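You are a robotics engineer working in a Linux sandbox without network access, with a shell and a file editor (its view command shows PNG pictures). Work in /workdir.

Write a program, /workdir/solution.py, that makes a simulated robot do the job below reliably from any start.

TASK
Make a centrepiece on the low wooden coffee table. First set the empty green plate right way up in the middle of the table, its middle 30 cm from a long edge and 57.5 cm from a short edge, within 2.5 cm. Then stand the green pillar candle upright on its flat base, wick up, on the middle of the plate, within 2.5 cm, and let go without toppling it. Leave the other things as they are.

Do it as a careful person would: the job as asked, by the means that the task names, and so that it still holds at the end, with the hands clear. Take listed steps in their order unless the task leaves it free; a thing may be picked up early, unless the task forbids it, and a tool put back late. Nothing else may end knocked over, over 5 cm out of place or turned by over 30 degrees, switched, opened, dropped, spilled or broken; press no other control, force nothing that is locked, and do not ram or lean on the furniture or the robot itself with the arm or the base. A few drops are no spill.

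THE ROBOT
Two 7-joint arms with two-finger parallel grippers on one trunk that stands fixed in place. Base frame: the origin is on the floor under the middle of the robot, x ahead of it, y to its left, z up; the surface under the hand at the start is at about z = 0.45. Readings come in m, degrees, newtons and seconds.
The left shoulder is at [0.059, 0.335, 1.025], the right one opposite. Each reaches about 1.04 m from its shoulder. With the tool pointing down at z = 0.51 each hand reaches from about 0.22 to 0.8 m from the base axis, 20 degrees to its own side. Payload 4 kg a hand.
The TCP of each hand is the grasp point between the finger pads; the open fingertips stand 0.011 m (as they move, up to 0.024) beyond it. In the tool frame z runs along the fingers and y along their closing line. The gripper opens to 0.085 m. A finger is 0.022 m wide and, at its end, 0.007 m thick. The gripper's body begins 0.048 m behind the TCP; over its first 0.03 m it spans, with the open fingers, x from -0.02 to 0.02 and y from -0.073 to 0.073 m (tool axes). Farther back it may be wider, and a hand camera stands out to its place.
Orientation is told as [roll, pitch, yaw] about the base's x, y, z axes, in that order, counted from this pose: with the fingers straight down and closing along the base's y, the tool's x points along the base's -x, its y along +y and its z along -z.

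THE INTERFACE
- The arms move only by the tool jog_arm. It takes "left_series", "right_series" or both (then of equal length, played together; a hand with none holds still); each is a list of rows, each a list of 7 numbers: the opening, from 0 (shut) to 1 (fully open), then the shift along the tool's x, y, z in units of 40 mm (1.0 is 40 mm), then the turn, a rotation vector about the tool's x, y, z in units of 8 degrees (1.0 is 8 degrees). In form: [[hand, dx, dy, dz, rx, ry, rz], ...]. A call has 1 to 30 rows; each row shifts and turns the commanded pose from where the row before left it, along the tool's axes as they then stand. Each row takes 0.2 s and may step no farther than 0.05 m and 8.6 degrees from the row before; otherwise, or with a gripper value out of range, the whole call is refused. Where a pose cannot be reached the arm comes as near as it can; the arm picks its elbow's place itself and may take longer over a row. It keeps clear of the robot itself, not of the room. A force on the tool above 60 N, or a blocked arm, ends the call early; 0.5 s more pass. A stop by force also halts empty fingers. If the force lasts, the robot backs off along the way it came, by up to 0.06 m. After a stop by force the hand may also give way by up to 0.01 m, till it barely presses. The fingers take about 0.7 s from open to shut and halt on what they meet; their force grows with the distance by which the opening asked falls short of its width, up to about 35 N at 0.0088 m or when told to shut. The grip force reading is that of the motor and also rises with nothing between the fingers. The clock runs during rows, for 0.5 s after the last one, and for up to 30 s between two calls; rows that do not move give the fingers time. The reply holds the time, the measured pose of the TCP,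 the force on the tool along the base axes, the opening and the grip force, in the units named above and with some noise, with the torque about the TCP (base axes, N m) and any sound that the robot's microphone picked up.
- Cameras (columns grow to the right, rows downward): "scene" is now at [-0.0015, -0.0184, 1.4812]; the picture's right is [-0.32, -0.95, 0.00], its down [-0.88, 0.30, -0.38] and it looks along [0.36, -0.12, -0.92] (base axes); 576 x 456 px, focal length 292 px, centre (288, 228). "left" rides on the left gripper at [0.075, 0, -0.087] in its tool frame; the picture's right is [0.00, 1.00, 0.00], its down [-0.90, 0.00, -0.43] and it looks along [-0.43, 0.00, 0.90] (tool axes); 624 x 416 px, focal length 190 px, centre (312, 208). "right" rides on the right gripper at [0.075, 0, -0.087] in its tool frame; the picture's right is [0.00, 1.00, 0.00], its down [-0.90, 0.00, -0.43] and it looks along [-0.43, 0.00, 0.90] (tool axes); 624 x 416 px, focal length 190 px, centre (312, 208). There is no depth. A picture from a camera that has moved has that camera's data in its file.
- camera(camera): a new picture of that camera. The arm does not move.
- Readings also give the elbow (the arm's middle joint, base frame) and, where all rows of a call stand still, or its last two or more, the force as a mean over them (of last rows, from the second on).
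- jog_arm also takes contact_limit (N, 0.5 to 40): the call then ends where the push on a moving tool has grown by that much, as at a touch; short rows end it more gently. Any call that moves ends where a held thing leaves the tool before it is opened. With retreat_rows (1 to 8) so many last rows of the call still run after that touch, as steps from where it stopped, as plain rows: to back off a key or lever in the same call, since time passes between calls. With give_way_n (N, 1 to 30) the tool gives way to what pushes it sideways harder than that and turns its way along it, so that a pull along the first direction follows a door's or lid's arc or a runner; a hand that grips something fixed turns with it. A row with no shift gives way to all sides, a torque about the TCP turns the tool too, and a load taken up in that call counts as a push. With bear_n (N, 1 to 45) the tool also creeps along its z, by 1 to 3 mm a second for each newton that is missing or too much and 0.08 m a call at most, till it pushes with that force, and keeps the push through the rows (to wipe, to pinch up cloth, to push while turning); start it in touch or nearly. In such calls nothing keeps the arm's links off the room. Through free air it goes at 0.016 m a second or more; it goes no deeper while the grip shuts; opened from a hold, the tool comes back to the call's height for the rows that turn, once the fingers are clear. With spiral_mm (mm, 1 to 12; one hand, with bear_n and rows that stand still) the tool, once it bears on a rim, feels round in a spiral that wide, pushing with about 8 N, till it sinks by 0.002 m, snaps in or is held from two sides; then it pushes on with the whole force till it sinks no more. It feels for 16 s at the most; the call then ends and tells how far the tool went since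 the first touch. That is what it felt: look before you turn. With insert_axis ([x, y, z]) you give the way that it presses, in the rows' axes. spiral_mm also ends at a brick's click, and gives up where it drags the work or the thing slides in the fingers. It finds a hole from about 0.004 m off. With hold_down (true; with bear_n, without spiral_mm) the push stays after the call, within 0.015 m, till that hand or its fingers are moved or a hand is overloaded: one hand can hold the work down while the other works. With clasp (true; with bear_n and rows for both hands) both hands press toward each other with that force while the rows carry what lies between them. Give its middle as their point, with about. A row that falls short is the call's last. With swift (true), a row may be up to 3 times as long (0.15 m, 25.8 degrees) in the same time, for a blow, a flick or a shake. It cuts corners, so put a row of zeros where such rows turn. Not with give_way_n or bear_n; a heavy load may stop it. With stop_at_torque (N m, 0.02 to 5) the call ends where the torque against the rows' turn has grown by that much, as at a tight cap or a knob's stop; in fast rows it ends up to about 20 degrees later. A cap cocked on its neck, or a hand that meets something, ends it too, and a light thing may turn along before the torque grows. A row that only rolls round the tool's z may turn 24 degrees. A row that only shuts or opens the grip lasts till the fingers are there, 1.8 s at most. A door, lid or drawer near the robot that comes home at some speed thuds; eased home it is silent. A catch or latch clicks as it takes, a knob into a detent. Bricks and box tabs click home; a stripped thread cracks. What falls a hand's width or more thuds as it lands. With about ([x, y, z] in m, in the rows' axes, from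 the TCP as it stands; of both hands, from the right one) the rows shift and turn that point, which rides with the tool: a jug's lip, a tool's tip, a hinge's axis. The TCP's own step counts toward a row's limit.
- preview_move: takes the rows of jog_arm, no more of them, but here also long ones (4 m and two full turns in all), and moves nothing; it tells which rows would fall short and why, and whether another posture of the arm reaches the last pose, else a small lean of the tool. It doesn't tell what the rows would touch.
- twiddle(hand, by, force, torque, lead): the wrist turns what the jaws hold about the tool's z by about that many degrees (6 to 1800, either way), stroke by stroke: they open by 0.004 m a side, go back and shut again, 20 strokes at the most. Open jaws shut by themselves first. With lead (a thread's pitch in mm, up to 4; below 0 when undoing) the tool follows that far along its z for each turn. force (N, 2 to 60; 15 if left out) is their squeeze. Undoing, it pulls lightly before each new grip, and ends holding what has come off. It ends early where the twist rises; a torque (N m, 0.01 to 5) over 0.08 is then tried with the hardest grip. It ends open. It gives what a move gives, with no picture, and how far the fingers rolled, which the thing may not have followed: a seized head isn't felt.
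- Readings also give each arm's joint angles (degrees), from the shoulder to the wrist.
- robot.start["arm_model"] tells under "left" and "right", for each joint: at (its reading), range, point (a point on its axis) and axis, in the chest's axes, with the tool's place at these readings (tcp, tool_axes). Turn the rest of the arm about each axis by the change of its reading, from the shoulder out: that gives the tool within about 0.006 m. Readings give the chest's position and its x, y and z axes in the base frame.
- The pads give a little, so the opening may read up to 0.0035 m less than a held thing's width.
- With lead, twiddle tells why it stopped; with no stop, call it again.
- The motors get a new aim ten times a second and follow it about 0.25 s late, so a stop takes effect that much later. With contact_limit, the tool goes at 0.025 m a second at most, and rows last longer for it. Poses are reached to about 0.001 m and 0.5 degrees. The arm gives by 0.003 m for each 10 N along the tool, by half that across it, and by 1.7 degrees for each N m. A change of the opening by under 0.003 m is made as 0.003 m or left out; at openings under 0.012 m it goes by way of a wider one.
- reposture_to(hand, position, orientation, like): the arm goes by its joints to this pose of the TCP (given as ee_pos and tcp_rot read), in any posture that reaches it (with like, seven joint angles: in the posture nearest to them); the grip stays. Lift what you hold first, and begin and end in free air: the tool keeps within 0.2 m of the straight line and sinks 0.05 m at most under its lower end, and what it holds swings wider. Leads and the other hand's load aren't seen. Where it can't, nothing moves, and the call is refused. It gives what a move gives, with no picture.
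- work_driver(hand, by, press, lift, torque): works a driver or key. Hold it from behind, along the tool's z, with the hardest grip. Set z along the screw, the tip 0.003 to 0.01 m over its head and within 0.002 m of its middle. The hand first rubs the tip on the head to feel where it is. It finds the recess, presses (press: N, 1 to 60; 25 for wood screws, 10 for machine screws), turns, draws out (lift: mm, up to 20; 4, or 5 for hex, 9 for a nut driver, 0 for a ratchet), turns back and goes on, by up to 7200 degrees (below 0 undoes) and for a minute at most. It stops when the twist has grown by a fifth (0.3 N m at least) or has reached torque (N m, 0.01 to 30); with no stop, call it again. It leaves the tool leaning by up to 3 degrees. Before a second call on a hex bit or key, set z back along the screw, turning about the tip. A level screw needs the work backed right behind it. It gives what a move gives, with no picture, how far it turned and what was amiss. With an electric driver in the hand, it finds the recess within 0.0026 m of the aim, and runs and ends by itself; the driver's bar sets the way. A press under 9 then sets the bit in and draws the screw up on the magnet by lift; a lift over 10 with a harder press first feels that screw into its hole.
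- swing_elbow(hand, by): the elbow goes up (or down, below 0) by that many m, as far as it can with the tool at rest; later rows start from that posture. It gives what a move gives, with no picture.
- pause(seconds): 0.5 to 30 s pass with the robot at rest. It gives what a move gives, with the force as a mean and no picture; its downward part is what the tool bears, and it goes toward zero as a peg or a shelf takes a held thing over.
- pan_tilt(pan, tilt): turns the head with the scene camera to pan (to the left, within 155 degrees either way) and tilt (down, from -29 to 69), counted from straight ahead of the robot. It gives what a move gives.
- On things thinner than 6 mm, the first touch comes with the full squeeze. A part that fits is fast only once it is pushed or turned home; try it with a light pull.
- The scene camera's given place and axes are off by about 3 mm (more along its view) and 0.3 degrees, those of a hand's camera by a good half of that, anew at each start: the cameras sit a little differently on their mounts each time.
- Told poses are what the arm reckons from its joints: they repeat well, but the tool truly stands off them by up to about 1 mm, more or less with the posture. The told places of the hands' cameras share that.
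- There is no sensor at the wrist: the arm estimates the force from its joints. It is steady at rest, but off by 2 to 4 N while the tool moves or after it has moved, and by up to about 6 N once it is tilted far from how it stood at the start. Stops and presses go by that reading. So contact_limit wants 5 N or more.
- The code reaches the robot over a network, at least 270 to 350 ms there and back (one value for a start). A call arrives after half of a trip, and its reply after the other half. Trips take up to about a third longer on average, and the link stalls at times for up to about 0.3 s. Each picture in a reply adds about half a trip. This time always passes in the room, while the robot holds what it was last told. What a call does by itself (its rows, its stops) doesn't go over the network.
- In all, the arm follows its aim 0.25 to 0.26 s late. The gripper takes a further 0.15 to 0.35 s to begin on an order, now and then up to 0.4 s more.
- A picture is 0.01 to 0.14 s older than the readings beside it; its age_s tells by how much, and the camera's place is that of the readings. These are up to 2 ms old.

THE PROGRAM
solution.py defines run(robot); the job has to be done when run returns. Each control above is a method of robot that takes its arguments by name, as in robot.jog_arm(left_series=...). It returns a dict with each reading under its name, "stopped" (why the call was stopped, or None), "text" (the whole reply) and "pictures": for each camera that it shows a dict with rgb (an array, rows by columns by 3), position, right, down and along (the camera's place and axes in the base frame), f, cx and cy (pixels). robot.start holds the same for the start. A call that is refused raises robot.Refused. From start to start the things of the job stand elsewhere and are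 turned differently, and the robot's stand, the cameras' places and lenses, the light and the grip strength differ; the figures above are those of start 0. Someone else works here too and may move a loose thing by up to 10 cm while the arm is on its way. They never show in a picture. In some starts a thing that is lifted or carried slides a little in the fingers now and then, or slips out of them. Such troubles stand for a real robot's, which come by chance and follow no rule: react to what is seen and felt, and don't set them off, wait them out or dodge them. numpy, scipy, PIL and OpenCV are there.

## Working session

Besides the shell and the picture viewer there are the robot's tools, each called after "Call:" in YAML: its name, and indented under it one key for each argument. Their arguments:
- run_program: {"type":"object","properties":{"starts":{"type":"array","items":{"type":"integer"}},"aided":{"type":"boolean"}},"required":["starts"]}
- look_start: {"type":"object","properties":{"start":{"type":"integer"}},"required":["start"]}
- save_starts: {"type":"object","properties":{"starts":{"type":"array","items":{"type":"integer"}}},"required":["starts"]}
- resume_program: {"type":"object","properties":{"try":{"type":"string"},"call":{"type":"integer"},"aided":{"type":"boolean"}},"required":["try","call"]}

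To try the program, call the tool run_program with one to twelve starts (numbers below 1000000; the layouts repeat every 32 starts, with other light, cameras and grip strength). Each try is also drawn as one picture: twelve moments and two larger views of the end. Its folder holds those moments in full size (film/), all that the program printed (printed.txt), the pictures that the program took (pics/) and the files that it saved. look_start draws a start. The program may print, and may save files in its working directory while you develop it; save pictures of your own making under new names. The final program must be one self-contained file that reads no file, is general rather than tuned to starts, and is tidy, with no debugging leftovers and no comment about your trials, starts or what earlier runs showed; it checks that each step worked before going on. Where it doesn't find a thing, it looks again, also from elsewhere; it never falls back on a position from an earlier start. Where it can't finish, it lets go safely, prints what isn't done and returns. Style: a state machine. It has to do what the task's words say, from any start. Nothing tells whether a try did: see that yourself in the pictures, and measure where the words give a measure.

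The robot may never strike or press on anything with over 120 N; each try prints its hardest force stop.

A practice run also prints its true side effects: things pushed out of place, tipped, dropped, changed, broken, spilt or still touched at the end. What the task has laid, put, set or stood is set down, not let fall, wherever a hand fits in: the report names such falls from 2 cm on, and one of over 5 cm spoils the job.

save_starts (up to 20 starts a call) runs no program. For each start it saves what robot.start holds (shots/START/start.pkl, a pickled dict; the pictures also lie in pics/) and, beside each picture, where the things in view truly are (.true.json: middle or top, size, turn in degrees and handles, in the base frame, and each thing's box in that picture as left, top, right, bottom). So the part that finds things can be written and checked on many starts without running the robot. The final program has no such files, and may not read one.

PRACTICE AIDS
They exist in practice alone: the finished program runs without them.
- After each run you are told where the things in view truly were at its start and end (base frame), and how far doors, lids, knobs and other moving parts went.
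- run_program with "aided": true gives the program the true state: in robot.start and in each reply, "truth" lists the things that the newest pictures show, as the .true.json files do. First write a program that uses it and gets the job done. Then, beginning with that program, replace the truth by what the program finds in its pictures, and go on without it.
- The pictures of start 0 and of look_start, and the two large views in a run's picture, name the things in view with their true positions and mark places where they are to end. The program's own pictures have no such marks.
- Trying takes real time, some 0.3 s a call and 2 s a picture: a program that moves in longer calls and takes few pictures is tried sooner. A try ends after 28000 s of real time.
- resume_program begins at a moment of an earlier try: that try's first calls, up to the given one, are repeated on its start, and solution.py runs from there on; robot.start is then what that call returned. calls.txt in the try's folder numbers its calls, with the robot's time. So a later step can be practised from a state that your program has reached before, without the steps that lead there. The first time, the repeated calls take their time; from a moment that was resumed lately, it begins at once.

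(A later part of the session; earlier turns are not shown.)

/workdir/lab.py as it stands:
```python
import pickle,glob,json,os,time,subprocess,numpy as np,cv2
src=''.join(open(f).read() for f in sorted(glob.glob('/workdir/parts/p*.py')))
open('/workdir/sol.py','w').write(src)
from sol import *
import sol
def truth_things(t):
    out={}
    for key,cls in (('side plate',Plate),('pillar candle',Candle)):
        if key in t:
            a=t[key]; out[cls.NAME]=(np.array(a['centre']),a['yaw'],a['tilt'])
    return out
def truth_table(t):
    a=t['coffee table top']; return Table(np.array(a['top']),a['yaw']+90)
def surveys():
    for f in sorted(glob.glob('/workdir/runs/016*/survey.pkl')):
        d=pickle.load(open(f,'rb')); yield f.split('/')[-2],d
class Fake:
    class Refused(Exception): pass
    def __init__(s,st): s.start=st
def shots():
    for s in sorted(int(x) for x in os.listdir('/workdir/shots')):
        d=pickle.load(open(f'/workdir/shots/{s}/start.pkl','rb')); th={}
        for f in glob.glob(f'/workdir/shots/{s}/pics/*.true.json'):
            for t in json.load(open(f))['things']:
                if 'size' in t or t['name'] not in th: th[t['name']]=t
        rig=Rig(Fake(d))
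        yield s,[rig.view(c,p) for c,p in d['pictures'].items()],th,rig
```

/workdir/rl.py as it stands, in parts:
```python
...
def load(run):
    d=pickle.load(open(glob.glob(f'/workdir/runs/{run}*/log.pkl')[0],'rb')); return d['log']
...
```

```bash
cd /workdir && python3 rl.py 019_start6 3:h 3:0 7:h 27:h 28:h 28:0 && python3 - <<'E'
from rl import *
L=load('019_start6')
for i in (0,3,4,7,27,28,29):
    e=L[i]; print(i,e['name'],{k[:6]:(v['centre'],v.get('tilt'),v.get('turn')) for k,v in e['truth'].items() if k in('side plate','pillar candle')}, e['readings']['right_contact_force'])
print(L[0]['truth']['side plate'],L[0]['truth']['pillar candle'])
E
```

```text
0 survey {'side p': ([0.658, -0.048, 0.495], 158, None), 'pillar': ([0.73, -0.028, 0.482], 90, None)} [-0.7, -0.5, 0.7]
3 aim {'side p': ([0.658, -0.048, 0.495], 158, None), 'pillar': ([0.73, -0.028, 0.482], 90, None)} [-4.7, -7.2, 7.9]
4 check {'side p': ([0.658, -0.048, 0.495], 158, None), 'pillar': ([0.73, -0.028, 0.482], 90, None)} [-1.3, -0.2, 0.3]
7 aim {'side p': ([0.658, -0.048, 0.495], 158, None), 'pillar': ([0.73, -0.028, 0.482], 90, None)} [-5.0, -4.2, 8.9]
27 aim {'side p': ([0.658, -0.048, 0.495], 158, None), 'pillar': ([0.73, -0.028, 0.482], 90, None)} [-1.8, -2.9, 2.4]
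28 measure_held {'side p': ([0.672, -0.044, 0.545], 154, None), 'pillar': ([1.16, -0.43, 0.033], 90, None)} [-2.0, -1.6, -2.9]
29 check {'side p': ([0.484, -0.084, 0.461], 0, None), 'pillar': ([1.426, -0.937, 0.033], 90, None)} [-1.1, 0.6, -0.3]
{'name': 'side plate', 'centre': [0.658, -0.048, 0.495], 'size': [0.19, 0.19, 0.022], 'yaw': 93.0, 'tilt': 158, 'foot_top_z': [0.444, 0.546]} {'name': 'pillar candle', 'centre': [0.73, -0.028, 0.482], 'size': [0.066, 0.066, 0.12], 'yaw': -38.0, 'tilt': 90, 'foot_top_z': [0.441, 0.522]}
```

View /workdir/v/t.png

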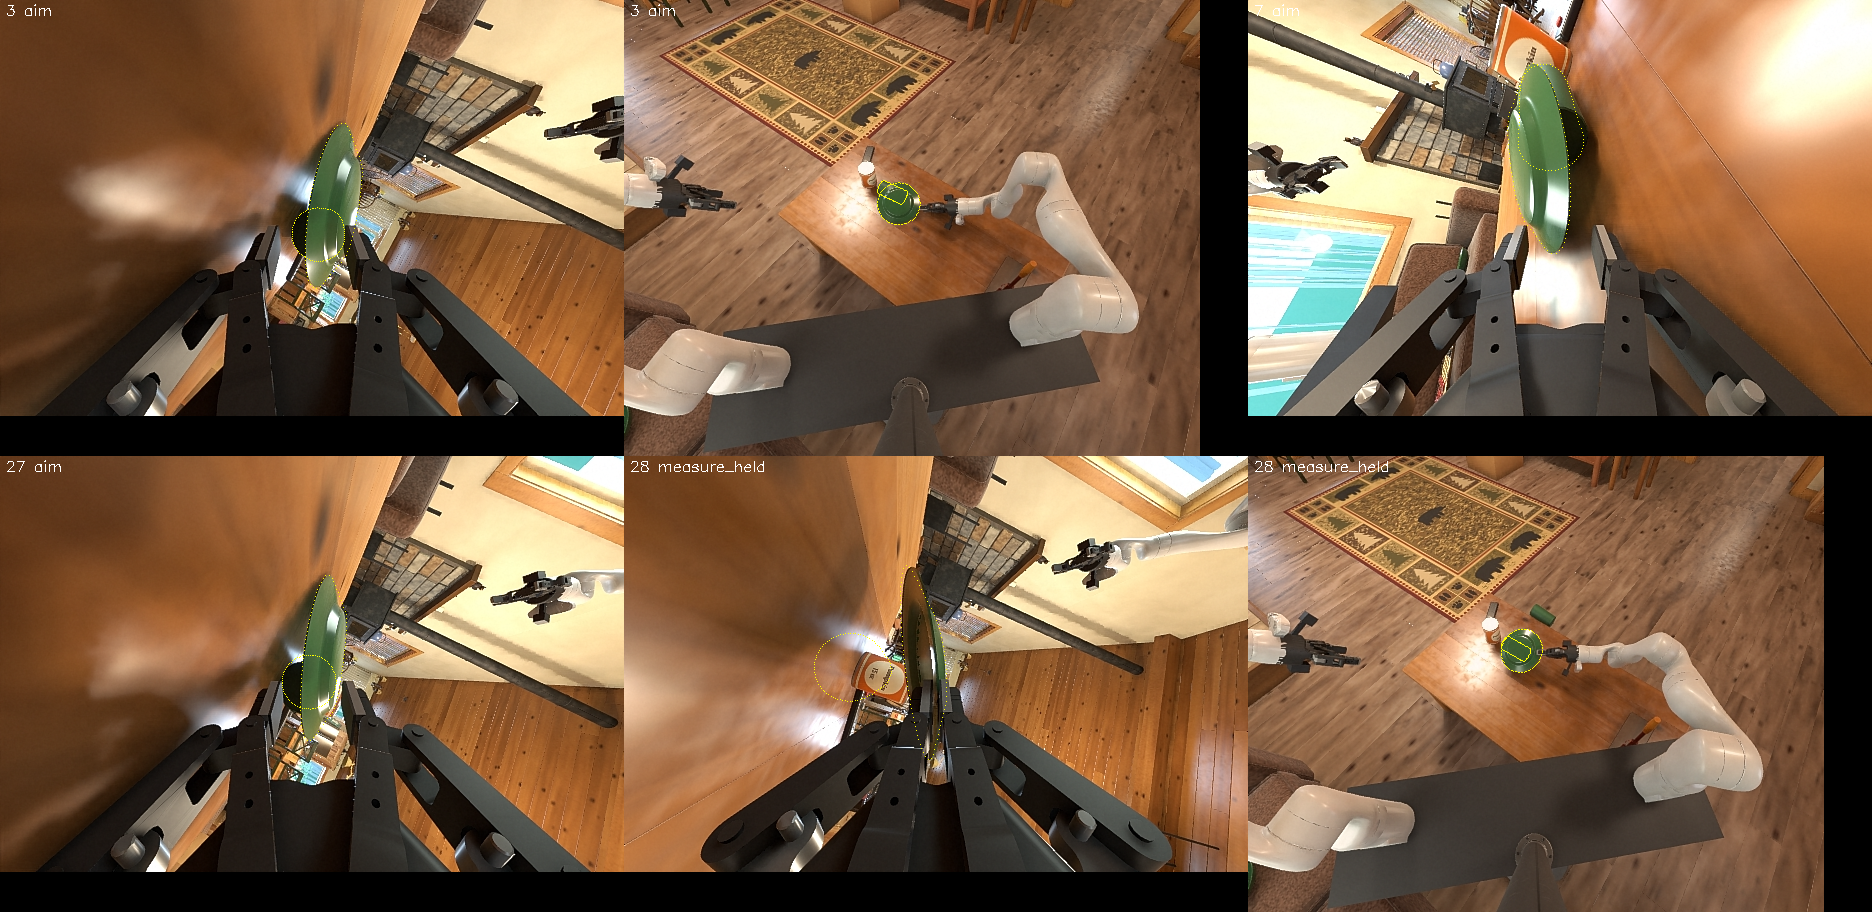

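Call:
run_program:
  starts: [66,68,72,73,74,76,77,78,79,80,81,82]
  aided: true

```text
start 66: the program ran to its end; ended at 191 s after 122 calls; force stops 0; side effects: none; picture: runs/020_start66/film.png
truly, at the start (base frame, m): side plate middle [0.562, -0.032, 0.461], turned 123.0 degrees; coffee table top top [0.548, -0.159, 0.45], turned -45.0 degrees; pillar candle middle [0.758, -0.034, 0.483], turned -46.0 degrees
truly, at the end (base frame, m): side plate middle [0.546, -0.157, 0.461], turned 124.0 degrees; coffee table top top [0.548, -0.159, 0.45], turned -45.0 degrees; pillar candle middle [0.545, -0.16, 0.515], turned -160.0 degrees; lever nutcracker lever middle [0.247, -0.431, 0.62], turned to 0.0 degrees (shut 0.0, open 75.0)
truly, parts that move: lever nutcracker lever turns from 0 (shut) to 75 (open) degrees: 0 at the start, 0 to 0 on the way, 0 at the end; television remote power key slides from 0 (shut) to 3 (open) mm: -0 at the start, -0 to -0 on the way, -0 at the end; television remote channel key slides from 0 (shut) to 3 (open) mm: -0 at the start, -0 to -0 on the way, -0 at the end
  survey 36s p err [-1, 1, 0] t0/0 c err [-3, 2, 0] t90/90
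The left hand moves the plate to [ 0.544 -0.157  0.461].
    -1 pick az-75/el30 put az-75/el30 cost 1.4/3.9 fall 0.038
Setback in REACH: the plate is no longer where it was.
  check 74s p err [-1, -1, 0] t0/0 c err [-2, 1, 0] t90/90
The right hand moves the plate to [ 0.544 -0.157  0.461].
    -1 pick az75/el30 put az75/el30 cost 1.4/3.8 fall 0.038
  held p err [3, -2, -4] t1/2 moved [-4, -4, 10] 0deg sect [100, 16] gap 0.0044 F23
  held p err [-1, 0, 0] t0/2 moved [4, 3, -1] 0deg sect [100, 12] gap 0.0044 F24
  check 126s p err [-1, 0, 0] t0/0 c err [-2, 1, 0] t90/90
The right hand moves the candle to [ 0.545 -0.157  0.515].
    30 pick az44/el60 put az75/el30 cost 0.7/2.4 fall 0.035
  wick 0.56
  held c err [3, 4, -2] t90/90 moved [0, 0, 3] 0deg sect [8, 24] gap 0.0656 F26
  held c err [0, 3, -3] t0/1 moved [1, -1, -1] 0deg sect [7, 23] gap 0.0656 F26
  held c err [1, 3, -4] t0/0 moved [0, 1, 1] 0deg sect [8, 24] gap 0.0656 F26
  check 189s p err [-1, 0, 0] t0/0 c err [-2, 1, 0] t0/0
The centrepiece is made.

start 68: the program ran to its end; ended at 256 s after 156 calls; force stops 0; side effects: none; picture: runs/020_start68/film.png
truly, at the start (base frame, m): side plate middle [0.604, 0.079, 0.461], turned 129.0 degrees; coffee table top top [0.583, -0.124, 0.45], turned -45.0 degrees; pillar candle middle [0.675, -0.111, 0.483], turned -46.0 degrees
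truly, at the end (base frame, m): side plate middle [0.581, -0.126, 0.461], turned 130.0 degrees; coffee table top top [0.583, -0.124, 0.45], turned -45.0 degrees; pillar candle middle [0.579, -0.13, 0.515], turned 175.0 degrees; lever nutcracker lever middle [0.282, -0.395, 0.62], turned to 0.0 degrees (shut 0.0, open 75.0)
truly, parts that move: lever nutcracker lever turns from 0 (shut) to 75 (open) degrees: 0 at the start, 0 to 0 on the way, 0 at the end; television remote channel key slides from 0 (shut) to 3 (open) mm: -0 at the start, -0 to -0 on the way, -0 at the end; television remote power key slides from 0 (shut) to 3 (open) mm: -0 at the start, -0 to -0 on the way, -0 at the end
  survey 35s p err [-1, -2, 0] t0/0 c err [0, -2, 0] t90/90
The right hand moves the candle to [ 0.759 -0.196  0.51 ].
    40 pick az44/el50 put az-0/el40 cost 0.5/1.7 fall 0.020
  wick 0.94
  held c err [0, -1, -1] t90/90 moved [1, 0, 2] 0deg sect [9, 26] gap 0.0644 F40
  held c err [2, -4, 0] t0/0 moved [-1, 2, 1] 0deg sect [9, 27] gap 0.0644 F40
  held c err [2, -3, 0] t0/0 moved [0, 0, 0] 0deg sect [10, 26] gap 0.0644 F40
  check 124s p err [-1, -5, 0] t0/0 c err [0, -1, 0] t0/0
The right hand moves the plate to [ 0.582 -0.126  0.461].
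    -1 pick az75/el30 put az75/el30 cost 1.5/4.2 fall 0.038
  held p err [2, 2, 2] t2/2 moved [-1, 3, 8] 0deg sect [101, 8] gap 0.004 F37
  held p err [3, -1, 2] t0/1 moved [-2, 0, -2] 0deg sect [98, 8] gap 0.004 F36
  check 177s p err [-1, -5, 0] t0/0 c err [0, -1, 0] t0/0
The right hand moves the candle to [ 0.58  -0.131  0.515].
    40 pick az15/el40 put az60/el40 cost 0.3/1.9 fall 0.043
  wick 1.38
  held c err [2, -3, 0] t0/0 moved [-1, 2, 2] 0deg sect [7, 27] gap 0.0655 F40
  held c err [3, -1, -1] t0/0 moved [0, 0, 0] 0deg sect [7, 27] gap 0.0655 F40
  held c err [3, 0, 0] t0/0 moved [0, 0, 0] 0deg sect [7, 27] gap 0.0655 F40
  check 233s p err [-1, -5, 0] t0/0 c err [1, -1, 0] t0/0
  survey 254s p err [0, -3, 0] t0/0 c err [0, -4, 0] t0/0
The centrepiece is made.

start 72: the program ran to its end; ended at 811 s after 495 calls; force stops 0; side effects: none; picture: runs/020_start72/film.png
truly, at the start (base frame, m): side plate middle [0.697, 0.191, 0.461], turned -66.0 degrees; coffee table top top [0.513, -0.124, 0.45], turned -45.0 degrees; pillar candle middle [0.659, -0.061, 0.483], turned -46.0 degrees
truly, at the end (base frame, m): side plate middle [0.512, -0.124, 0.461], turned -22.0 degrees; coffee table top top [0.513, -0.124, 0.45], turned -45.0 degrees; pillar candle middle [0.51, -0.125, 0.515], turned 122.0 degrees; lever nutcracker lever middle [0.212, -0.395, 0.62], turned to 0.0 degrees (shut 0.0, open 75.0)
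truly, parts that move: lever nutcracker lever turns from 0 (shut) to 75 (open) degrees: 0 at the start, 0 to 0 on the way, 0 at the end; television remote channel key slides from 0 (shut) to 3 (open) mm: -0 at the start, -0 to -0 on the way, -0 at the end; television remote power key slides from 0 (shut) to 3 (open) mm: -0 at the start, -0 to -0 on the way, -0 at the end
ck 603s p err [-1, -1, 0] t0/0 c err [-3, -8, 5] t10/0
The left hand moves the candle to [ 0.511 -0.125  0.515].
    40 pick az-104/el30 put az-105/el40 cost 0.2/1.1 fall 0.025
Setback in REACH: the candle is no longer where it was.
  check 623s p err [-1, -1, 0] t0/0 c err [-3, -8, 5] t10/0
The left hand moves the candle to [ 0.511 -0.125  0.515].
    40 pick az-118/el31 put az-105/el40 cost 0.3/1.3 fall 0.025
Setback in REACH: the candle is no longer where it was.
  check 644s p err [-1, -1, 0] t0/0 c err [-3, -8, 5] t10/0
The left hand moves the candle to [ 0.511 -0.125  0.515].
    40 pick az-118/el31 put az-105/el40 cost 0.3/1.2 fall 0.025
Setback in REACH: the candle is no longer where it was.
  check 666s p err [-1, -1, 0] t0/0 c err [-3, -8, 5] t10/0
The left hand moves the candle to [ 0.511 -0.125  0.515].
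    40 pick az-118/el31 put az-105/el40 cost 0.3/1.2 fall 0.025
Setback in REACH: the candle is no longer where it was.
  check 687s p err [-1, -1, 0] t0/0 c err [-3, -8, 5] t10/0
The left hand moves the candle to [ 0.511 -0.125  0.515].
    40 pick az-105/el30 put az-120/el40 cost 0.2/1.1 fall 0.026
Setback in REACH: the candle is no longer where it was.
  check 707s p err [-1, -1, 0] t0/0 c err [-3, -8, 5] t10/0
The left hand moves the candle to [ 0.511 -0.125  0.515].
    40 pick az-78/el31 put az-90/el40 cost 0.3/1.3 fall 0.025
Setback in REACH: the candle is no longer where it was.
  check 730s p err [-1, -1, 0] t0/0 c err [-3, -8, 5] t10/0
The left hand moves the candle to [ 0.511 -0.125  0.515].
    40 pick az-104/el30 put az-105/el40 cost 0.2/1.1 fall 0.025
Setback in REACH: the candle is no longer where it was.
  check 750s p err [-1, -1, 0] t0/0 c err [-3, -8, 5] t10/0
The left hand moves the candle to [ 0.511 -0.125  0.515].
    40 pick az-105/el30 put az-105/el40 cost 0.3/1.1 fall 0.026
Setback in REACH: the candle is no longer where it was.
  check 767s p err [-1, -1, 0] t0/0 c err [-3, -8, 5] t10/0
The left hand moves the candle to [ 0.511 -0.125  0.515].
    40 pick az-78/el31 put az-75/el40 cost 0.4/1.3 fall 0.025
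Setback in REACH: the candle is no longer where it was.
  check 792s p err [-1, -1, 0] t0/0 c err [-3, -8, 5] t10/0
The left hand moves the candle to [ 0.511 -0.125  0.515].
    40 pick az-104/el30 put az-120/el40 cost 0.3/1.2 fall 0.025
Setback in REACH: the candle is no longer where it was.
  check 809s p err [-1, -1, 0] t0/0 c err [-3, -8, 5] t10/0
Not done: the candle is not seen upright on the middle of the plate.

start 73: the program ran to its end; ended at 159 s after 98 calls; force stops 0; side effects: none; picture: runs/020_start73/film.png
truly, at the start (base frame, m): side plate middle [0.64, 0.025, 0.461], turned -27.0 degrees; coffee table top top [0.513, -0.124, 0.45], turned -45.0 degrees; pillar candle middle [0.785, -0.005, 0.483], turned -23.0 degrees
truly, at the end (base frame, m): side plate middle [0.513, -0.12, 0.461], turned -57.0 degrees; coffee table top top [0.513, -0.124, 0.45], turned -45.0 degrees; pillar candle middle [0.513, -0.12, 0.515], turned -10.0 degrees; lever nutcracker lever middle [0.212, -0.395, 0.62], turned to 0.0 degrees (shut 0.0, open 75.0)
truly, parts that move: lever nutcracker lever turns from 0 (shut) to 75 (open) degrees: 0 at the start, 0 to 0 on the way, 0 at the end; television remote channel key slides from 0 (shut) to 3 (open) mm: -0 at the start, -0 to -0 on the way, -0 at the end; television remote power key slides from 0 (shut) to 3 (open) mm: -0 at the start, -0 to -0 on the way, -0 at the end
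  survey 37s p err [1, 2, 0] t0/0 c err [1, 3, 0] t90/90
The left hand moves the plate to [ 0.513 -0.12   0.461].
    -1 pick az-60/el30 put az-90/el30 cost 1.4/4.0 fall 0.038
  held p err [1, 0, -2] t1/2 moved [-3, -2, 14] 0deg sect [105, 15] gap 0.004 F23
  held p err [0, 1, -1] t1/1 moved [-1, 0, -1] 0deg sect [104, 14] gap 0.004 F23
  check 96s p err [1, 2, 0] t0/0 c err [1, 3, 0] t90/90
The right hand moves the candle to [ 0.514 -0.118  0.515].
    40 pick az67/el50 put az-75/el40 cost 0.4/2.0 fall 0.036
  wick 0.89
  held c err [2, 1, 2] t90/90 moved [0, 0, -2] 0deg sect [4, 24] gap 0.0655 F26
  held c err [1, 2, -1] t0/1 moved [0, -1, 0] 0deg sect [5, 24] gap 0.0655 F26
  held c err [2, -3, -3] t6/0 moved [3, 0, 4] 6deg sect [7, 25] gap 0.0655 F26
  check 157s p err [1, 2, 0] t0/0 c err [1, 3, 0] t0/0
The centrepiece is made.

start 74: the program ran to its end; ended at 169 s after 101 calls; force stops 0; side effects: none; picture: runs/020_start74/film.png
truly, at the start (base frame, m): side plate middle [0.718, 0.241, 0.461], turned 111.0 degrees; coffee table top top [0.513, -0.124, 0.45], turned -45.0 degrees; pillar candle middle [0.729, 0.009, 0.483], turned -46.0 degrees
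truly, at the end (base frame, m): side plate middle [0.514, -0.125, 0.461], turned 128.0 degrees; coffee table top top [0.513, -0.124, 0.45], turned -45.0 degrees; pillar candle middle [0.515, -0.125, 0.515], turned -146.0 degrees; lever nutcracker lever middle [0.212, -0.395, 0.62], turned to 0.0 degrees (shut 0.0, open 75.0)
truly, parts that move: lever nutcracker lever turns from 0 (shut) to 75 (open) degrees: 0 at the start, 0 to 0 on the way, 0 at the end; television remote power key slides from 0 (shut) to 3 (open) mm: -0 at the start, -0 to -0 on the way, -0 at the end; television remote channel key slides from 0 (shut) to 3 (open) mm: -0 at the start, -0 to -0 on the way, -0 at the end
  survey 37s p err [0, -1, 0] t0/0 c err [2, 1, 0] t90/90
The right hand moves the plate to [ 0.514 -0.122  0.461].
    -1 pick az60/el30 put az75/el30 cost 2.0/5.5 fall 0.038
  held p err [0, -1, -1] t2/2 moved [2, -1, 8] 0deg sect [100, 12] gap 0.0043 F42
  held p err [1, 2, -1] t0/1 moved [0, 0, 3] 0deg sect [103, 13] gap 0.0043 F42
  check 102s p err [2, -1, 0] t0/0 c err [2, 1, 0] t90/90
The right hand moves the candle to [ 0.516 -0.126  0.515].
    40 pick az44/el50 put az90/el40 cost 1.0/2.6 fall 0.035
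  wick 0.42
  held c err [2, 0, 1] t90/90 moved [-1, -2, -1] 0deg sect [5, 25] gap 0.0655 F44
  held c err [0, -1, -2] t0/0 moved [0, 2, 0] 0deg sect [5, 25] gap 0.0655 F44
  held c err [1, -1, -2] t0/0 moved [0, 0, 0] 0deg sect [5, 25] gap 0.0655 F44
  check 168s p err [2, -1, 0] t0/0 c err [2, 1, 0] t0/0
The centrepiece is made.

start 76: the program ran to its end; ended at 249 s after 148 calls; force stops 0; side effects: none; picture: runs/020_start76/film.png
truly, at the start (base frame, m): side plate middle [0.572, -0.154, 0.461], turned -170.0 degrees; coffee table top top [0.513, -0.124, 0.45], turned -45.0 degrees; pillar candle middle [0.612, -0.126, 0.497], turned -49.0 degrees
truly, at the end (base frame, m): side plate middle [0.517, -0.111, 0.461], turned -177.0 degrees; coffee table top top [0.513, -0.124, 0.45], turned -45.0 degrees; pillar candle middle [0.517, -0.114, 0.515], turned -9.0 degrees; lever nutcracker lever middle [0.212, -0.395, 0.62], turned to 0.0 degrees (shut 0.0, open 75.0)
truly, parts that move: lever nutcracker lever turns from 0 (shut) to 75 (open) degrees: 0 at the start, 0 to 0 on the way, 0 at the end; television remote channel key slides from 0 (shut) to 3 (open) mm: -0 at the start, -0 to -0 on the way, -0 at the end; television remote power key slides from 0 (shut) to 3 (open) mm: -0 at the start, -0 to -0 on the way, -0 at the end
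  survey 34s p err [-1, -2, 0] t0/0 c err [0, -1, 0] t99/100
The right hand moves the candle to [0.512 0.089 0.51 ].
    30 pick az43/el51 put az75/el30 cost 1.8/3.5 fall 0.037
  wick 0.65
  held c err [-4, -1, 1] t101/100 moved [0, 2, -2] 0deg sect [4, 22] gap 0.0636 F43
    [jog_arm stopped: stopped in row 9 (right hand): the held thing left the tool; the commanded pose is now the]
Setback in CARRY: the candle has slipped out of the fingers.
  check 106s p err [9, -4, 0] t0/0 c err [120, -292, 43] t84/90
  survey 129s p err [1, -1, 0] t0/0 c err [-1, 2, 1] t90/90
The right hand moves the plate to [ 0.512 -0.124  0.461].
    -1 pick az75/el30 put az75/el30 cost 1.5/4.0 fall 0.038
  held p err [0, 1, 1] t2/2 moved [-3, 0, 7] 0deg sect [99, 10] gap 0.0044 F40
  held p err [0, 1, 2] t0/1 moved [0, 1, 0] 0deg sect [99, 9] gap 0.0044 F40
  check 186s p err [0, -3, 0] t0/0 c err [0, 2, 1] t90/90
The right hand moves the candle to [ 0.517 -0.114  0.515].
    30 pick az53/el54 put az75/el30 cost 1.2/5.3 fall 0.046
  wick 0.63
  held c err [-2, 1, 1] t90/90 moved [0, 2, 2] 0deg sect [7, 24] gap 0.0655 F43
  held c err [0, 0, 3] t0/1 moved [1, -2, 1] 0deg sect [8, 23] gap 0.0655 F42
  held c err [1, -1, 3] t0/1 moved [-1, 1, 0] 0deg sect [7, 23] gap 0.0655 F43
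  check 247s p err [1, -3, 0] t0/0 c err [-1, -1, 0] t0/0
The centrepiece is made.

start 77: the program ran to its end; ended at 230 s after 155 calls; force stops 0; side effects: none; picture: runs/020_start77/film.png
truly, at the start (base frame, m): side plate middle [0.41, 0.004, 0.461], turned 143.0 degrees; coffee table top top [0.477, -0.159, 0.45], turned -45.0 degrees; pillar candle middle [0.601, -0.003, 0.483], turned -46.0 degrees; lever nutcracker lever middle [0.176, -0.431, 0.62], turned to 0.0 degrees (shut 0.0, open 75.0)
truly, at the end (base frame, m): side plate middle [0.48, -0.159, 0.461], turned 112.0 degrees; coffee table top top [0.477, -0.159, 0.45], turned -45.0 degrees; pillar candle middle [0.478, -0.164, 0.515], turned 29.0 degrees; lever nutcracker lever middle [0.176, -0.431, 0.62], turned to 0.0 degrees (shut 0.0, open 75.0)
truly, parts that move: lever nutcracker lever turns from 0 (shut) to 75 (open) degrees: 0 at the start, 0 to 0 on the way, 0 at the end; television remote power key slides from 0 (shut) to 3 (open) mm: -0 at the start, -0 to -0 on the way, -0 at the end; television remote channel key slides from 0 (shut) to 3 (open) mm: -0 at the start, -0 to -0 on the way, -0 at the end
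  survey 35s p err [-1, -3, 0] t0/0 c err [-1, -2, 0] t90/90
The right hand moves the plate to [ 0.475 -0.162  0.461].
    -1 pick az105/el30 put az75/el30 cost 1.5/4.1 fall 0.038
Setback in REACH: the plate is no longer where it was.
  check 76s None c err [-1, -2, 0] t90/90
  survey 97s p err [-1, -3, 0] t0/0 c err [-1, -3, 0] t90/90
The right hand moves the plate to [ 0.475 -0.162  0.461].
    -1 pick az105/el30 put az75/el30 cost 1.4/4.2 fall 0.038
  held p err [-1, 3, 3] t1/2 moved [-3, 1, 14] 0deg sect [106, 11] gap 0.0043 F28
  held p err [-4, -3, 8] t2/3 moved [1, 1, -2] 2deg sect [104, 10] gap 0.0043 F28
  check 151s p err [-2, -7, 0] t0/0 c err [-1, -4, 0] t90/90
The left hand moves the candle to [ 0.478 -0.166  0.515].
    40 pick az44/el50 put az-105/el40 cost 0.7/2.2 fall 0.034
  wick 0.81
  held c err [1, 1, -2] t90/90 moved [0, 1, 3] 0deg sect [8, 27] gap 0.0648 F30
  held c err [-1, -1, -3] t0/1 moved [0, 0, 2] 0deg sect [9, 28] gap 0.0648 F30
  held c err [-1, -2, -3] t0/2 moved [0, 0, 0] 0deg sect [9, 28] gap 0.0645 F30
  check 207s p err [-2, -7, 0] t0/0 c err [0, -2, 0] t0/0
  survey 228s p err [-1, -4, 0] t0/0 c err [-1, -4, 0] t0/0
The centrepiece is made.

start 78: the program ran to its end; ended at 239 s after 156 calls; force stops 0; side effects: none; picture: runs/020_start78/film.png
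truly, at the start (base frame, m): side plate middle [0.723, 0.217, 0.461], turned -112.0 degrees; coffee table top top [0.513, -0.194, 0.45], turned -45.0 degrees; pillar candle middle [0.725, -0.066, 0.483], turned -46.0 degrees
truly, at the end (base frame, m): side plate middle [0.517, -0.198, 0.461], turned -96.0 degrees; coffee table top top [0.513, -0.194, 0.45], turned -45.0 degrees; pillar candle middle [0.511, -0.211, 0.515], turned -158.0 degrees; lever nutcracker lever middle [0.212, -0.466, 0.62], turned to 0.0 degrees (shut 0.0, open 75.0)
truly, parts that move: lever nutcracker lever turns from 0 (shut) to 75 (open) degrees: 0 at the start, 0 to 0 on the way, 0 at the end; television remote power key slides from 0 (shut) to 3 (open) mm: -0 at the start, -0 to -0 on the way, -0 at the end; television remote channel key slides from 0 (shut) to 3 (open) mm: -0 at the start, -0 to -0 on the way, -0 at the end
  survey 36s p err [-4, 2, 0] t0/0 c err [0, 2, 0] t90/90
The right hand moves the plate to [ 0.51  -0.192  0.461].
    -1 pick az60/el30 put az75/el30 cost 1.9/5.7 fall 0.038
  held p err [-17, 7, 12] t1/2 moved [17, 10, 3] 0deg sect [99, 0] gap 0.0067 F14
  held p err [-11, 9, 8] t0/1 moved [-5, -1, 9] 0deg sect [107, 3] gap 0.004 F32
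  check 100s p err [-3, 0, 0] t0/0 c err [-2, 1, 0] t90/90
The right hand moves the plate to [ 0.51  -0.192  0.461].
    -1 pick az75/el30 put az75/el30 cost 1.4/3.8 fall 0.038
  held p err [-1, 2, -1] t1/2 moved [1, 0, 7] 0deg sect [99, 10] gap 0.004 F32
  held p err [-5, 6, 2] t0/1 moved [4, 2, 2] 0deg sect [102, 9] gap 0.004 F32
  check 150s p err [-2, 0, 0] t0/0 c err [-1, 1, 0] t90/90
The right hand moves the candle to [ 0.515 -0.198  0.515].
    40 pick az43/el50 put az75/el40 cost 1.1/2.9 fall 0.046
  wick 0.61
  held c err [1, 1, -5] t84/90 moved [3, 0, 5] 6deg sect [9, 27] gap 0.066 F35
  held c err [3, 6, -1] t6/1 moved [2, 1, 2] 0deg sect [12, 27] gap 0.0655 F34
  held c err [3, 6, -2] t0/6 moved [1, 0, 0] 0deg sect [13, 27] gap 0.0655 F34
  check 214s p err [-2, 0, 0] t0/0 c err [4, 13, 0] t0/0
  survey 237s p err [0, 2, 0] t0/0 c err [-2, 1, 0] t0/0
The centrepiece is made.

start 79: the program ran to its end; ended at 448 s after 266 calls; force stops 0; side effects: none; picture: runs/020_start79/film.png
truly, at the start (base frame, m): side plate middle [0.498, 0.067, 0.461], turned 42.0 degrees; coffee table top top [0.65, -0.125, 0.45], turned 0.0 degrees; pillar candle middle [0.71, 0.015, 0.483], turned -1.0 degrees
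truly, at the end (base frame, m): side plate middle [0.654, -0.122, 0.461], turned 83.0 degrees; coffee table top top [0.65, -0.125, 0.45], turned 0.0 degrees; pillar candle middle [0.654, -0.12, 0.515], turned 88.0 degrees; lever nutcracker lever middle [0.629, -0.53, 0.62], turned to 0.0 degrees (shut 0.0, open 75.0)
truly, parts that move: lever nutcracker lever turns from 0 (shut) to 75 (open) degrees: 0 at the start, 0 to 0 on the way, 0 at the end; television remote channel key slides from 0 (shut) to 3 (open) mm: -0 at the start, -0 to -0 on the way, -0 at the end; television remote power key slides from 0 (shut) to 3 (open) mm: -0 at the start, -0 to -0 on the way, -0 at the end
err [0, 1, 0] t0/0 c err [-1, 2, 0] t90/90
The right hand moves the candle to [ 0.724 -0.324  0.51 ].
    40 pick az89/el50 put az-60/el40 cost 0.7/2.1 fall 0.020
  wick 0.90
  held c err [1, 0, 1] t90/90 moved [-1, 0, -1] 0deg sect [5, 25] gap 0.0661 F41
  held c err [1, 2, 1] t0/1 moved [0, -1, -2] 0deg sect [4, 24] gap 0.0661 F42
  held c err [0, 2, 1] t0/1 moved [0, 0, 0] 0deg sect [5, 24] gap 0.0661 F42
  check 120s p err [0, 2, 0] t0/0 c err [1, 1, 0] t0/0
The right hand moves the plate to [ 0.649 -0.124  0.461].
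    -1 pick az90/el30 put az60/el30 cost 1.5/4.3 fall 0.038
Setback in REACH: the plate is no longer where it was.
  check 160s None c err [1, 1, 0] t0/0
  survey 185s p err [0, 1, 0] t0/0 c err [0, 0, 0] t0/0
The left hand moves the plate to [ 0.649 -0.124  0.461].
    -1 pick az-90/el30 put az-60/el30 cost 1.5/4.6 fall 0.038
  held p err [1, -3, 6] t1/1 moved [-2, 6, 12] 0deg sect [106, 6] gap 0.0039 F38
  held p err [0, 0, 1] t0/1 moved [-1, -7, -2] 0deg sect [101, 13] gap 0.0039 F39
  check 240s p err [-1, 2, 0] t0/0 c err [1, 1, 0] t0/0
The right hand moves the candle to [ 0.651 -0.124  0.515].
    40 pick az15/el40 put az45/el40 cost 0.3/1.7 fall 0.044
  wick 1.01
  held c err [0, 1, 0] t0/0 moved [0, 0, 0] 0deg sect [6, 25] gap 0.0647 F42
Setback in CARRY: the candle did not arrive (out of reach).
    [jog_arm stopped: stopped in row 16 (right hand): the arm was blocked; the commanded pose is now the measure]
Setback in CARRY: the candle did not arrive (stopped in row 16 (right hand): the arm was blocked; the commanded pose is now the measured one).
  check 311s p err [0, 0, 0] t0/0 c err [7, -1, 33] t3/0
  survey 334s p err [-1, 1, 0] t0/0 c err [0, 1, 0] t0/0
The left hand moves the plate to [ 0.649 -0.124  0.461].
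    -1 pick az-60/el30 put az-60/el30 cost 1.5/4.1 fall 0.038
  held p err [-1, -1, -1] t1/2 moved [-3, -1, 11] 0deg sect [102, 13] gap 0.0039 F39
  held p err [-3, -3, 4] t0/1 moved [-2, 4, -1] 0deg sect [103, 9] gap 0.0039 F39
  check 392s p err [-1, 3, 0] t0/0 c err [1, 2, 0] t0/0
The right hand moves the candle to [ 0.653 -0.119  0.515].
    40 pick az30/el40 put az45/el40 cost 0.2/1.7 fall 0.044
  wick 0.78
  held c err [-1, 1, 1] t0/0 moved [0, -1, 1] 0deg sect [7, 26] gap 0.0661 F41
  held c err [1, 1, 0] t0/0 moved [-1, 0, 2] 0deg sect [8, 28] gap 0.0644 F35
  held c err [1, 1, 0] t0/0 moved [0, 0, 1] 0deg sect [8, 28] gap 0.0644 F36
  check 446s p err [-1, 3, 0] t0/0 c err [0, 1, 0] t0/0
The centrepiece is made.

start 80: the program ran to its end; ended at 773 s after 496 calls; force stops 0; side effects: none; picture: runs/020_start80/film.png
truly, at the start (base frame, m): side plate middle [0.595, 0.089, 0.461], turned -91.0 degrees; coffee table top top [0.513, -0.194, 0.45], turned -45.0 degrees; pillar candle middle [0.761, -0.025, 0.483], turned -46.0 degrees
truly, at the end (base frame, m): side plate middle [0.512, -0.195, 0.461], turned -91.0 degrees; coffee table top top [0.513, -0.194, 0.45], turned -45.0 degrees; pillar candle middle [0.514, -0.195, 0.515], turned -154.0 degrees; lever nutcracker lever middle [0.212, -0.466, 0.62], turned to 0.0 degrees (shut 0.0, open 75.0)
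truly, parts that move: lever nutcracker lever turns from 0 (shut) to 75 (open) degrees: 0 at the start, 0 to 0 on the way, 0 at the end; television remote power key slides from 0 (shut) to 3 (open) mm: -0 at the start, -0 to -0 on the way, -0 at the end; television remote channel key slides from 0 (shut) to 3 (open) mm: -0 at the start, -0 to -0 on the way, -0 at the end
ACH: the candle is no longer where it was.
  check 472s p err [0, 0, 0] t0/0 c err [1, -6, 3] t12/0
The left hand moves the candle to [ 0.512 -0.195  0.515].
    40 pick az-64/el29 put az-60/el40 cost 0.4/1.3 fall 0.025
Setback in REACH: the candle is no longer where it was.
  check 506s p err [0, 0, 0] t0/0 c err [1, -6, 3] t13/0
The right hand moves the candle to [ 0.512 -0.195  0.515].
    40 pick az-51/el31 put az-75/el40 cost 0.4/1.4 fall 0.025
Setback in REACH: the candle is no longer where it was.
  check 533s p err [0, 0, 0] t0/0 c err [1, -6, 3] t12/0
The left hand moves the candle to [ 0.512 -0.195  0.515].
    40 pick az-77/el28 put az-75/el40 cost 0.4/1.3 fall 0.025
Setback in REACH: the candle is no longer where it was.
  check 568s p err [0, 0, 0] t0/0 c err [1, -7, 3] t13/0
The left hand moves the candle to [ 0.512 -0.195  0.515].
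    40 pick az-77/el27 put az-75/el40 cost 0.3/1.2 fall 0.025
Setback in REACH: the candle is no longer where it was.
  check 593s p err [0, 0, 0] t0/0 c err [1, -6, 3] t13/0
The left hand moves the candle to [ 0.512 -0.195  0.515].
    40 pick az-77/el27 put az-75/el40 cost 0.3/1.2 fall 0.025
Setback in REACH: the candle is no longer where it was.
  check 618s p err [0, 0, 0] t0/0 c err [1, -6, 3] t13/0
The left hand moves the candle to [ 0.512 -0.195  0.515].
    40 pick az-77/el28 put az-75/el40 cost 0.3/1.2 fall 0.025
Setback in REACH: the candle is no longer where it was.
  check 642s p err [0, 0, 0] t0/0 c err [0, -6, 3] t13/0
The left hand moves the candle to [ 0.512 -0.195  0.515].
    40 pick az-64/el29 put az-60/el40 cost 0.4/1.3 fall 0.025
Setback in REACH: the candle is no longer where it was.
  check 676s p err [0, 0, 0] t0/0 c err [0, -7, 3] t13/0
The left hand moves the candle to [ 0.512 -0.195  0.515].
    40 pick az-65/el28 put az-75/el40 cost 0.4/1.3 fall 0.025
Setback in REACH: the candle is no longer where it was.
  check 711s p err [0, 0, 0] t0/0 c err [0, -7, 3] t13/0
The left hand moves the candle to [ 0.512 -0.195  0.515].
    40 pick az-64/el29 put az-75/el40 cost 0.4/1.3 fall 0.025
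Setback in REACH: the candle is no longer where it was.
  check 746s p err [0, 0, 0] t0/0 c err [0, -7, 3] t13/0
The left hand moves the candle to [ 0.512 -0.195  0.515].
    40 pick az-77/el27 put az-90/el40 cost 0.4/1.3 fall 0.025
Setback in REACH: the candle is no longer where it was.
  check 771s p err [0, 0, 0] t0/0 c err [1, -6, 3] t12/0
Not done: the candle is not seen upright on the middle of the plate.

start 81: the program ran to its end; ended at 277 s after 173 calls; force stops 0; side effects: none; picture: runs/020_start81/film.png
truly, at the start (base frame, m): side plate middle [0.371, -0.082, 0.461], turned -87.0 degrees; coffee table top top [0.513, -0.124, 0.45], turned -45.0 degrees; pillar candle middle [0.649, -0.071, 0.483], turned -46.0 degrees
truly, at the end (base frame, m): side plate middle [0.514, -0.128, 0.461], turned -116.0 degrees; coffee table top top [0.513, -0.124, 0.45], turned -45.0 degrees; pillar candle middle [0.51, -0.127, 0.515], turned -158.0 degrees; lever nutcracker lever middle [0.212, -0.395, 0.62], turned to 0.0 degrees (shut 0.0, open 75.0)
truly, parts that move: lever nutcracker lever turns from 0 (shut) to 75 (open) degrees: 0 at the start, 0 to 0 on the way, 0 at the end; television remote channel key slides from 0 (shut) to 3 (open) mm: -0 at the start, -0 to -0 on the way, -0 at the end; television remote power key slides from 0 (shut) to 3 (open) mm: -0 at the start, -0 to -0 on the way, -0 at the end
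  survey 34s p err [-1, 2, 0] t0/0 c err [0, 2, 0] t90/90
The right hand moves the candle to [0.512 0.093 0.51 ].
    40 pick az44/el50 put az75/el40 cost 0.5/1.6 fall 0.020
  wick 0.83
  held c err [-5, -3, 1] t90/90 moved [0, 2, -2] 0deg sect [5, 24] gap 0.0657 F35
  held c err [1, -2, 4] t0/0 moved [1, -1, 0] 0deg sect [6, 23] gap 0.0657 F35
  held c err [0, -2, 4] t0/0 moved [0, 0, 0] 0deg sect [5, 23] gap 0.0657 F35
  check 118s p err [-3, 0, 0] t0/0 c err [0, 3, 0] t0/0
The right hand moves the plate to [ 0.512 -0.119  0.461].
    -1 pick az105/el30 put az75/el30 cost 1.4/3.9 fall 0.038
  held p err [0, 13, 3] t1/2 moved [-6, 6, 15] 0deg sect [109, 8] gap 0.0042 F32
  held p err [-1, 18, 7] t0/0 moved [9, 6, 4] 0deg sect [114, 3] gap 0.0042 F32
  check 172s p err [-2, 0, 0] t0/0 c err [0, 2, 0] t0/0
The right hand moves the plate to [ 0.512 -0.119  0.461].
    -1 pick az75/el30 put az75/el30 cost 1.4/3.7 fall 0.038
  held p err [-1, 8, 1] t1/2 moved [-1, 3, 10] 0deg sect [103, 8] gap 0.0042 F32
  held p err [-1, 10, 3] t0/1 moved [1, 1, 1] 0deg sect [104, 8] gap 0.0042 F31
  check 224s p err [-3, 0, 0] t0/0 c err [0, 2, 0] t0/0
The left hand moves the candle to [ 0.511 -0.128  0.515].
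    40 pick az-105/el40 put az-105/el40 cost 0.1/1.5 fall 0.044
  wick 0.57
  held c err [3, -1, 2] t0/0 moved [1, -3, 0] 0deg sect [7, 25] gap 0.0657 F35
  held c err [2, -2, 0] t0/0 moved [0, 0, 0] 0deg sect [7, 25] gap 0.0657 F34
  held c err [2, -3, 1] t0/0 moved [0, 0, 1] 0deg sect [8, 25] gap 0.0657 F35
  check 275s p err [-3, -1, 0] t0/0 c err [-1, 1, 0] t0/0
The centrepiece is made.

start 82: the program ran to its end; ended at 286 s after 179 calls; force stops 0; side effects: none; picture: runs/020_start82/film.png
truly, at the start (base frame, m): side plate middle [0.578, 0.1, 0.461], turned -56.0 degrees; coffee table top top [0.548, -0.159, 0.45], turned -45.0 degrees; pillar candle middle [0.635, -0.156, 0.483], turned -46.0 degrees; lever nutcracker lever middle [0.247, -0.431, 0.62], turned to 0.0 degrees (shut 0.0, open 75.0)
truly, at the end (base frame, m): side plate middle [0.547, -0.158, 0.461], turned -71.0 degrees; coffee table top top [0.548, -0.159, 0.45], turned -45.0 degrees; pillar candle middle [0.547, -0.156, 0.515], turned -162.0 degrees; lever nutcracker lever middle [0.247, -0.431, 0.62], turned to 0.0 degrees (shut 0.0, open 75.0)
truly, parts that move: lever nutcracker lever turns from 0 (shut) to 75 (open) degrees: 0 at the start, 0 to 0 on the way, 0 at the end; television remote channel key slides from 0 (shut) to 3 (open) mm: -0 at the start, -0 to -0 on the way, -0 at the end; television remote power key slides from 0 (shut) to 3 (open) mm: -0 at the start, -0 to -0 on the way, -0 at the end
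  survey 34s p err [-1, 0, 0] t0/0 c err [0, 2, 0] t90/90
The right hand moves the candle to [ 0.724 -0.228  0.51 ].
    40 pick az44/el50 put az30/el40 cost 0.6/1.9 fall 0.021
  wick 0.57
  held c err [2, 0, 2] t90/90 moved [0, -1, -2] 0deg sect [5, 24] gap 0.066 F21
  held c err [-2, 0, -1] t0/1 moved [1, 1, -1] 0deg sect [5, 22] gap 0.066 F21
  held c err [-2, 0, 0] t0/1 moved [0, 0, 1] 0deg sect [6, 22] gap 0.066 F21
  check 114s p err [-1, -1, 0] t0/0 c err [-1, 1, 6] t0/0
The right hand moves the plate to [ 0.547 -0.157  0.461].
    -1 pick az75/el30 put az75/el30 cost 1.5/4.2 fall 0.038
Setback in REACH: the plate is no longer where it was.
  check 150s None c err [-1, 1, 6] t0/0
  survey 173s p err [0, 1, 0] t0/0 c err [0, 2, 0] t0/0
The right hand moves the plate to [ 0.547 -0.157  0.461].
    -1 pick az90/el30 put az75/el30 cost 1.5/4.4 fall 0.038
  held p err [3, 0, -1] t1/1 moved [-3, -2, 8] 0deg sect [99, 13] gap 0.004 F18
  held p err [2, 0, 1] t0/1 moved [2, 2, 0] 0deg sect [100, 11] gap 0.004 F18
  check 227s p err [0, 0, 0] t0/0 c err [-1, 2, 6] t0/0
The right hand moves the candle to [ 0.547 -0.158  0.515].
    40 pick az45/el40 put az90/el40 cost 0.3/2.1 fall 0.046
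  wick 0.58
  held c err [-2, -1, 0] t0/0 moved [-1, 0, 1] 0deg sect [6, 26] gap 0.0645 F21
  held c err [1, -2, -1] t0/0 moved [0, 1, 0] 0deg sect [7, 27] gap 0.0645 F21
  held c err [1, -1, -2] t0/0 moved [0, 0, 1] 0deg sect [7, 27] gap 0.0645 F21
  check 284s p err [0, 0, 0] t0/0 c err [-1, 3, 0] t0/0
The centrepiece is made.
```

```bash
cd /workdir
python3 rl.py 020_start72 | cut -c1-700; python3 rl.py 020_start80 | cut -c1-600; python3 rl.py 020_start79 | cut -c1-1100; grep -n "" runs/020_start79/calls.txt | sed -n 150,185p | cut -d: -f2 | tr '\n' ';'; cat lab.py
```

```text
[(0, 'surve', None), (1, 'aim', 'candle'), (2, 'aim', 'candle'), (3, 'aim', 'candle'), (4, 'confi', 'candle'), (5, 'measu', 'candle'), (6, 'check', None), (7, 'aim', 'candle'), (8, 'aim', 'candle'), (9, 'aim', 'candle'), (10, 'confi', 'candle'), (11, 'measu', 'candle'), (12, 'measu', 'candle'), (13, 'measu', 'candle'), (14, 'check', None), (15, 'aim', 'plate'), (16, 'aim', 'plate'), (17, 'aim', 'plate'), (18, 'measu', 'plate'), (19, 'measu', 'plate'), (20, 'check', None), (21, 'aim', 'candle'), (22, 'aim', 'candle'), (23, 'aim', 'candle'), (24, 'confi', 'candle'), (25, 'measu', 'candle'), (26, 'check', None), (27, 'aim', 'candle'), (28, 'aim', 'candle'), (29, 'aim', 'candle'), (30, 'confi', 
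[(0, 'surve', None), (1, 'aim', 'plate'), (2, 'aim', 'plate'), (3, 'aim', 'plate'), (4, 'measu', 'plate'), (5, 'measu', 'plate'), (6, 'check', None), (7, 'aim', 'candle'), (8, 'aim', 'candle'), (9, 'aim', 'candle'), (10, 'confi', 'candle'), (11, 'measu', 'candle'), (12, 'measu', 'candle'), (13, 'measu', 'candle'), (14, 'check', None), (15, 'aim', 'candle'), (16, 'aim', 'candle'), (17, 'check', None), (18, 'aim', 'candle'), (19, 'aim', 'candle'), (20, 'check', None), (21, 'aim', 'candle'), (22, 'check', None), (23, 'aim', 'candle'), (24, 'aim', 'candle'), (25, 'check', None), (26, 'aim', 'candl
[(0, 'surve', None), (1, 'aim', 'candle'), (2, 'aim', 'candle'), (3, 'aim', 'candle'), (4, 'confi', 'candle'), (5, 'measu', 'candle'), (6, 'measu', 'candle'), (7, 'measu', 'candle'), (8, 'check', None), (9, 'aim', 'plate'), (10, 'aim', 'plate'), (11, 'aim', 'plate'), (12, 'check', None), (13, 'surve', None), (14, 'aim', 'plate'), (15, 'aim', 'plate'), (16, 'aim', 'plate'), (17, 'measu', 'plate'), (18, 'measu', 'plate'), (19, 'check', None), (20, 'aim', 'candle'), (21, 'aim', 'candle'), (22, 'aim', 'candle'), (23, 'confi', 'candle'), (24, 'measu', 'candle'), (25, 'check', None), (26, 'surve', None), (27, 'aim', 'plate'), (28, 'aim', 'plate'), (29, 'aim', 'plate'), (30, 'measu', 'plate'), (31, 'measu', 'plate'), (32, 'check', None), (33, 'aim', 'candle'), (34, 'aim', 'candle'), (35, 'aim', 'candle'), (36, 'confi', 'candle'), (37, 'measu', 'candle'), (38, 'measu', 'candle'), (39, 'measu', 'candle'), (40, 'check', None)]
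150 256.7 s camera;151 257.2 s camera;152 258.9 s jog_arm;153 259.3 s camera;154 260.0 s camera;155 260.7 s camera;156 264.1 s jog_arm;157 266.4 s jog_arm;158 267.9 s jog_arm;159 268.2 s camera;160 268.8 s camera;161 269.4 s camera;162 274.5 s jog_arm;163 274.9 s camera;164 275.6 s camera;165 276.1 s camera;166 297.8 s jog_arm;167 299.1 s jog_arm;168 302.4 s jog_arm;169 304.4 s jog_arm;170 306.2 s jog_arm;171 308.8 s reposture_to;172 311.4 s reposture_to;173 311.8 s camera;174 312.4 s camera;175 312.9 s camera;176 314.5 s pan_tilt;177 317.9 s jog_arm;178 318.4 s camera;179 318.9 s camera;180 321.7 s jog_arm;181 322.1 s camera;182 322.8 s camera;183 325.0 s jog_arm;184 325.4 s camera;185 326.0 s camera;import pickle,glob,json,os,time,subprocess,numpy as np,cv2
src=''.join(open(f).read() for f in sorted(glob.glob('/workdir/parts/p*.py')))
open('/workdir/sol.py','w').write(src)
from sol import *
import sol
def truth_things(t):
    out={}
    for key,cls in (('side plate',Plate),('pillar candle',Candle)):
        if key in t:
            a=t[key]; out[cls.NAME]=(np.array(a['centre']),a['yaw'],a['tilt'])
    return out
def truth_table(t):
    a=t['coffee table top']; return Table(np.array(a['top']),a['yaw']+90)
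def surveys():
    for f in sorted(glob.glob('/workdir/runs/016*/survey.pkl')):
        d=pickle.load(open(f,'rb')); yield f.split('/')[-2],d
class Fake:
    class Refused(Exception): pass
    def __init__(s,st): s.start=st
def shots():
    for s in sorted(int(x) for x in os.listdir('/workdir/shots')):
        d=pickle.load(open(f'/workdir/shots/{s}/start.pkl','rb')); th={}
        for f in glob.glob(f'/workdir/shots/{s}/pics/*.true.json'):
            for t in json.load(open(f))['things']:
                if 'size' in t or t['name'] not in th: th[t['name']]=t
        rig=Rig(Fake(d))
        yield s,[rig.view(c,p) for c,p in d['pictures'].items()],th,rig
```

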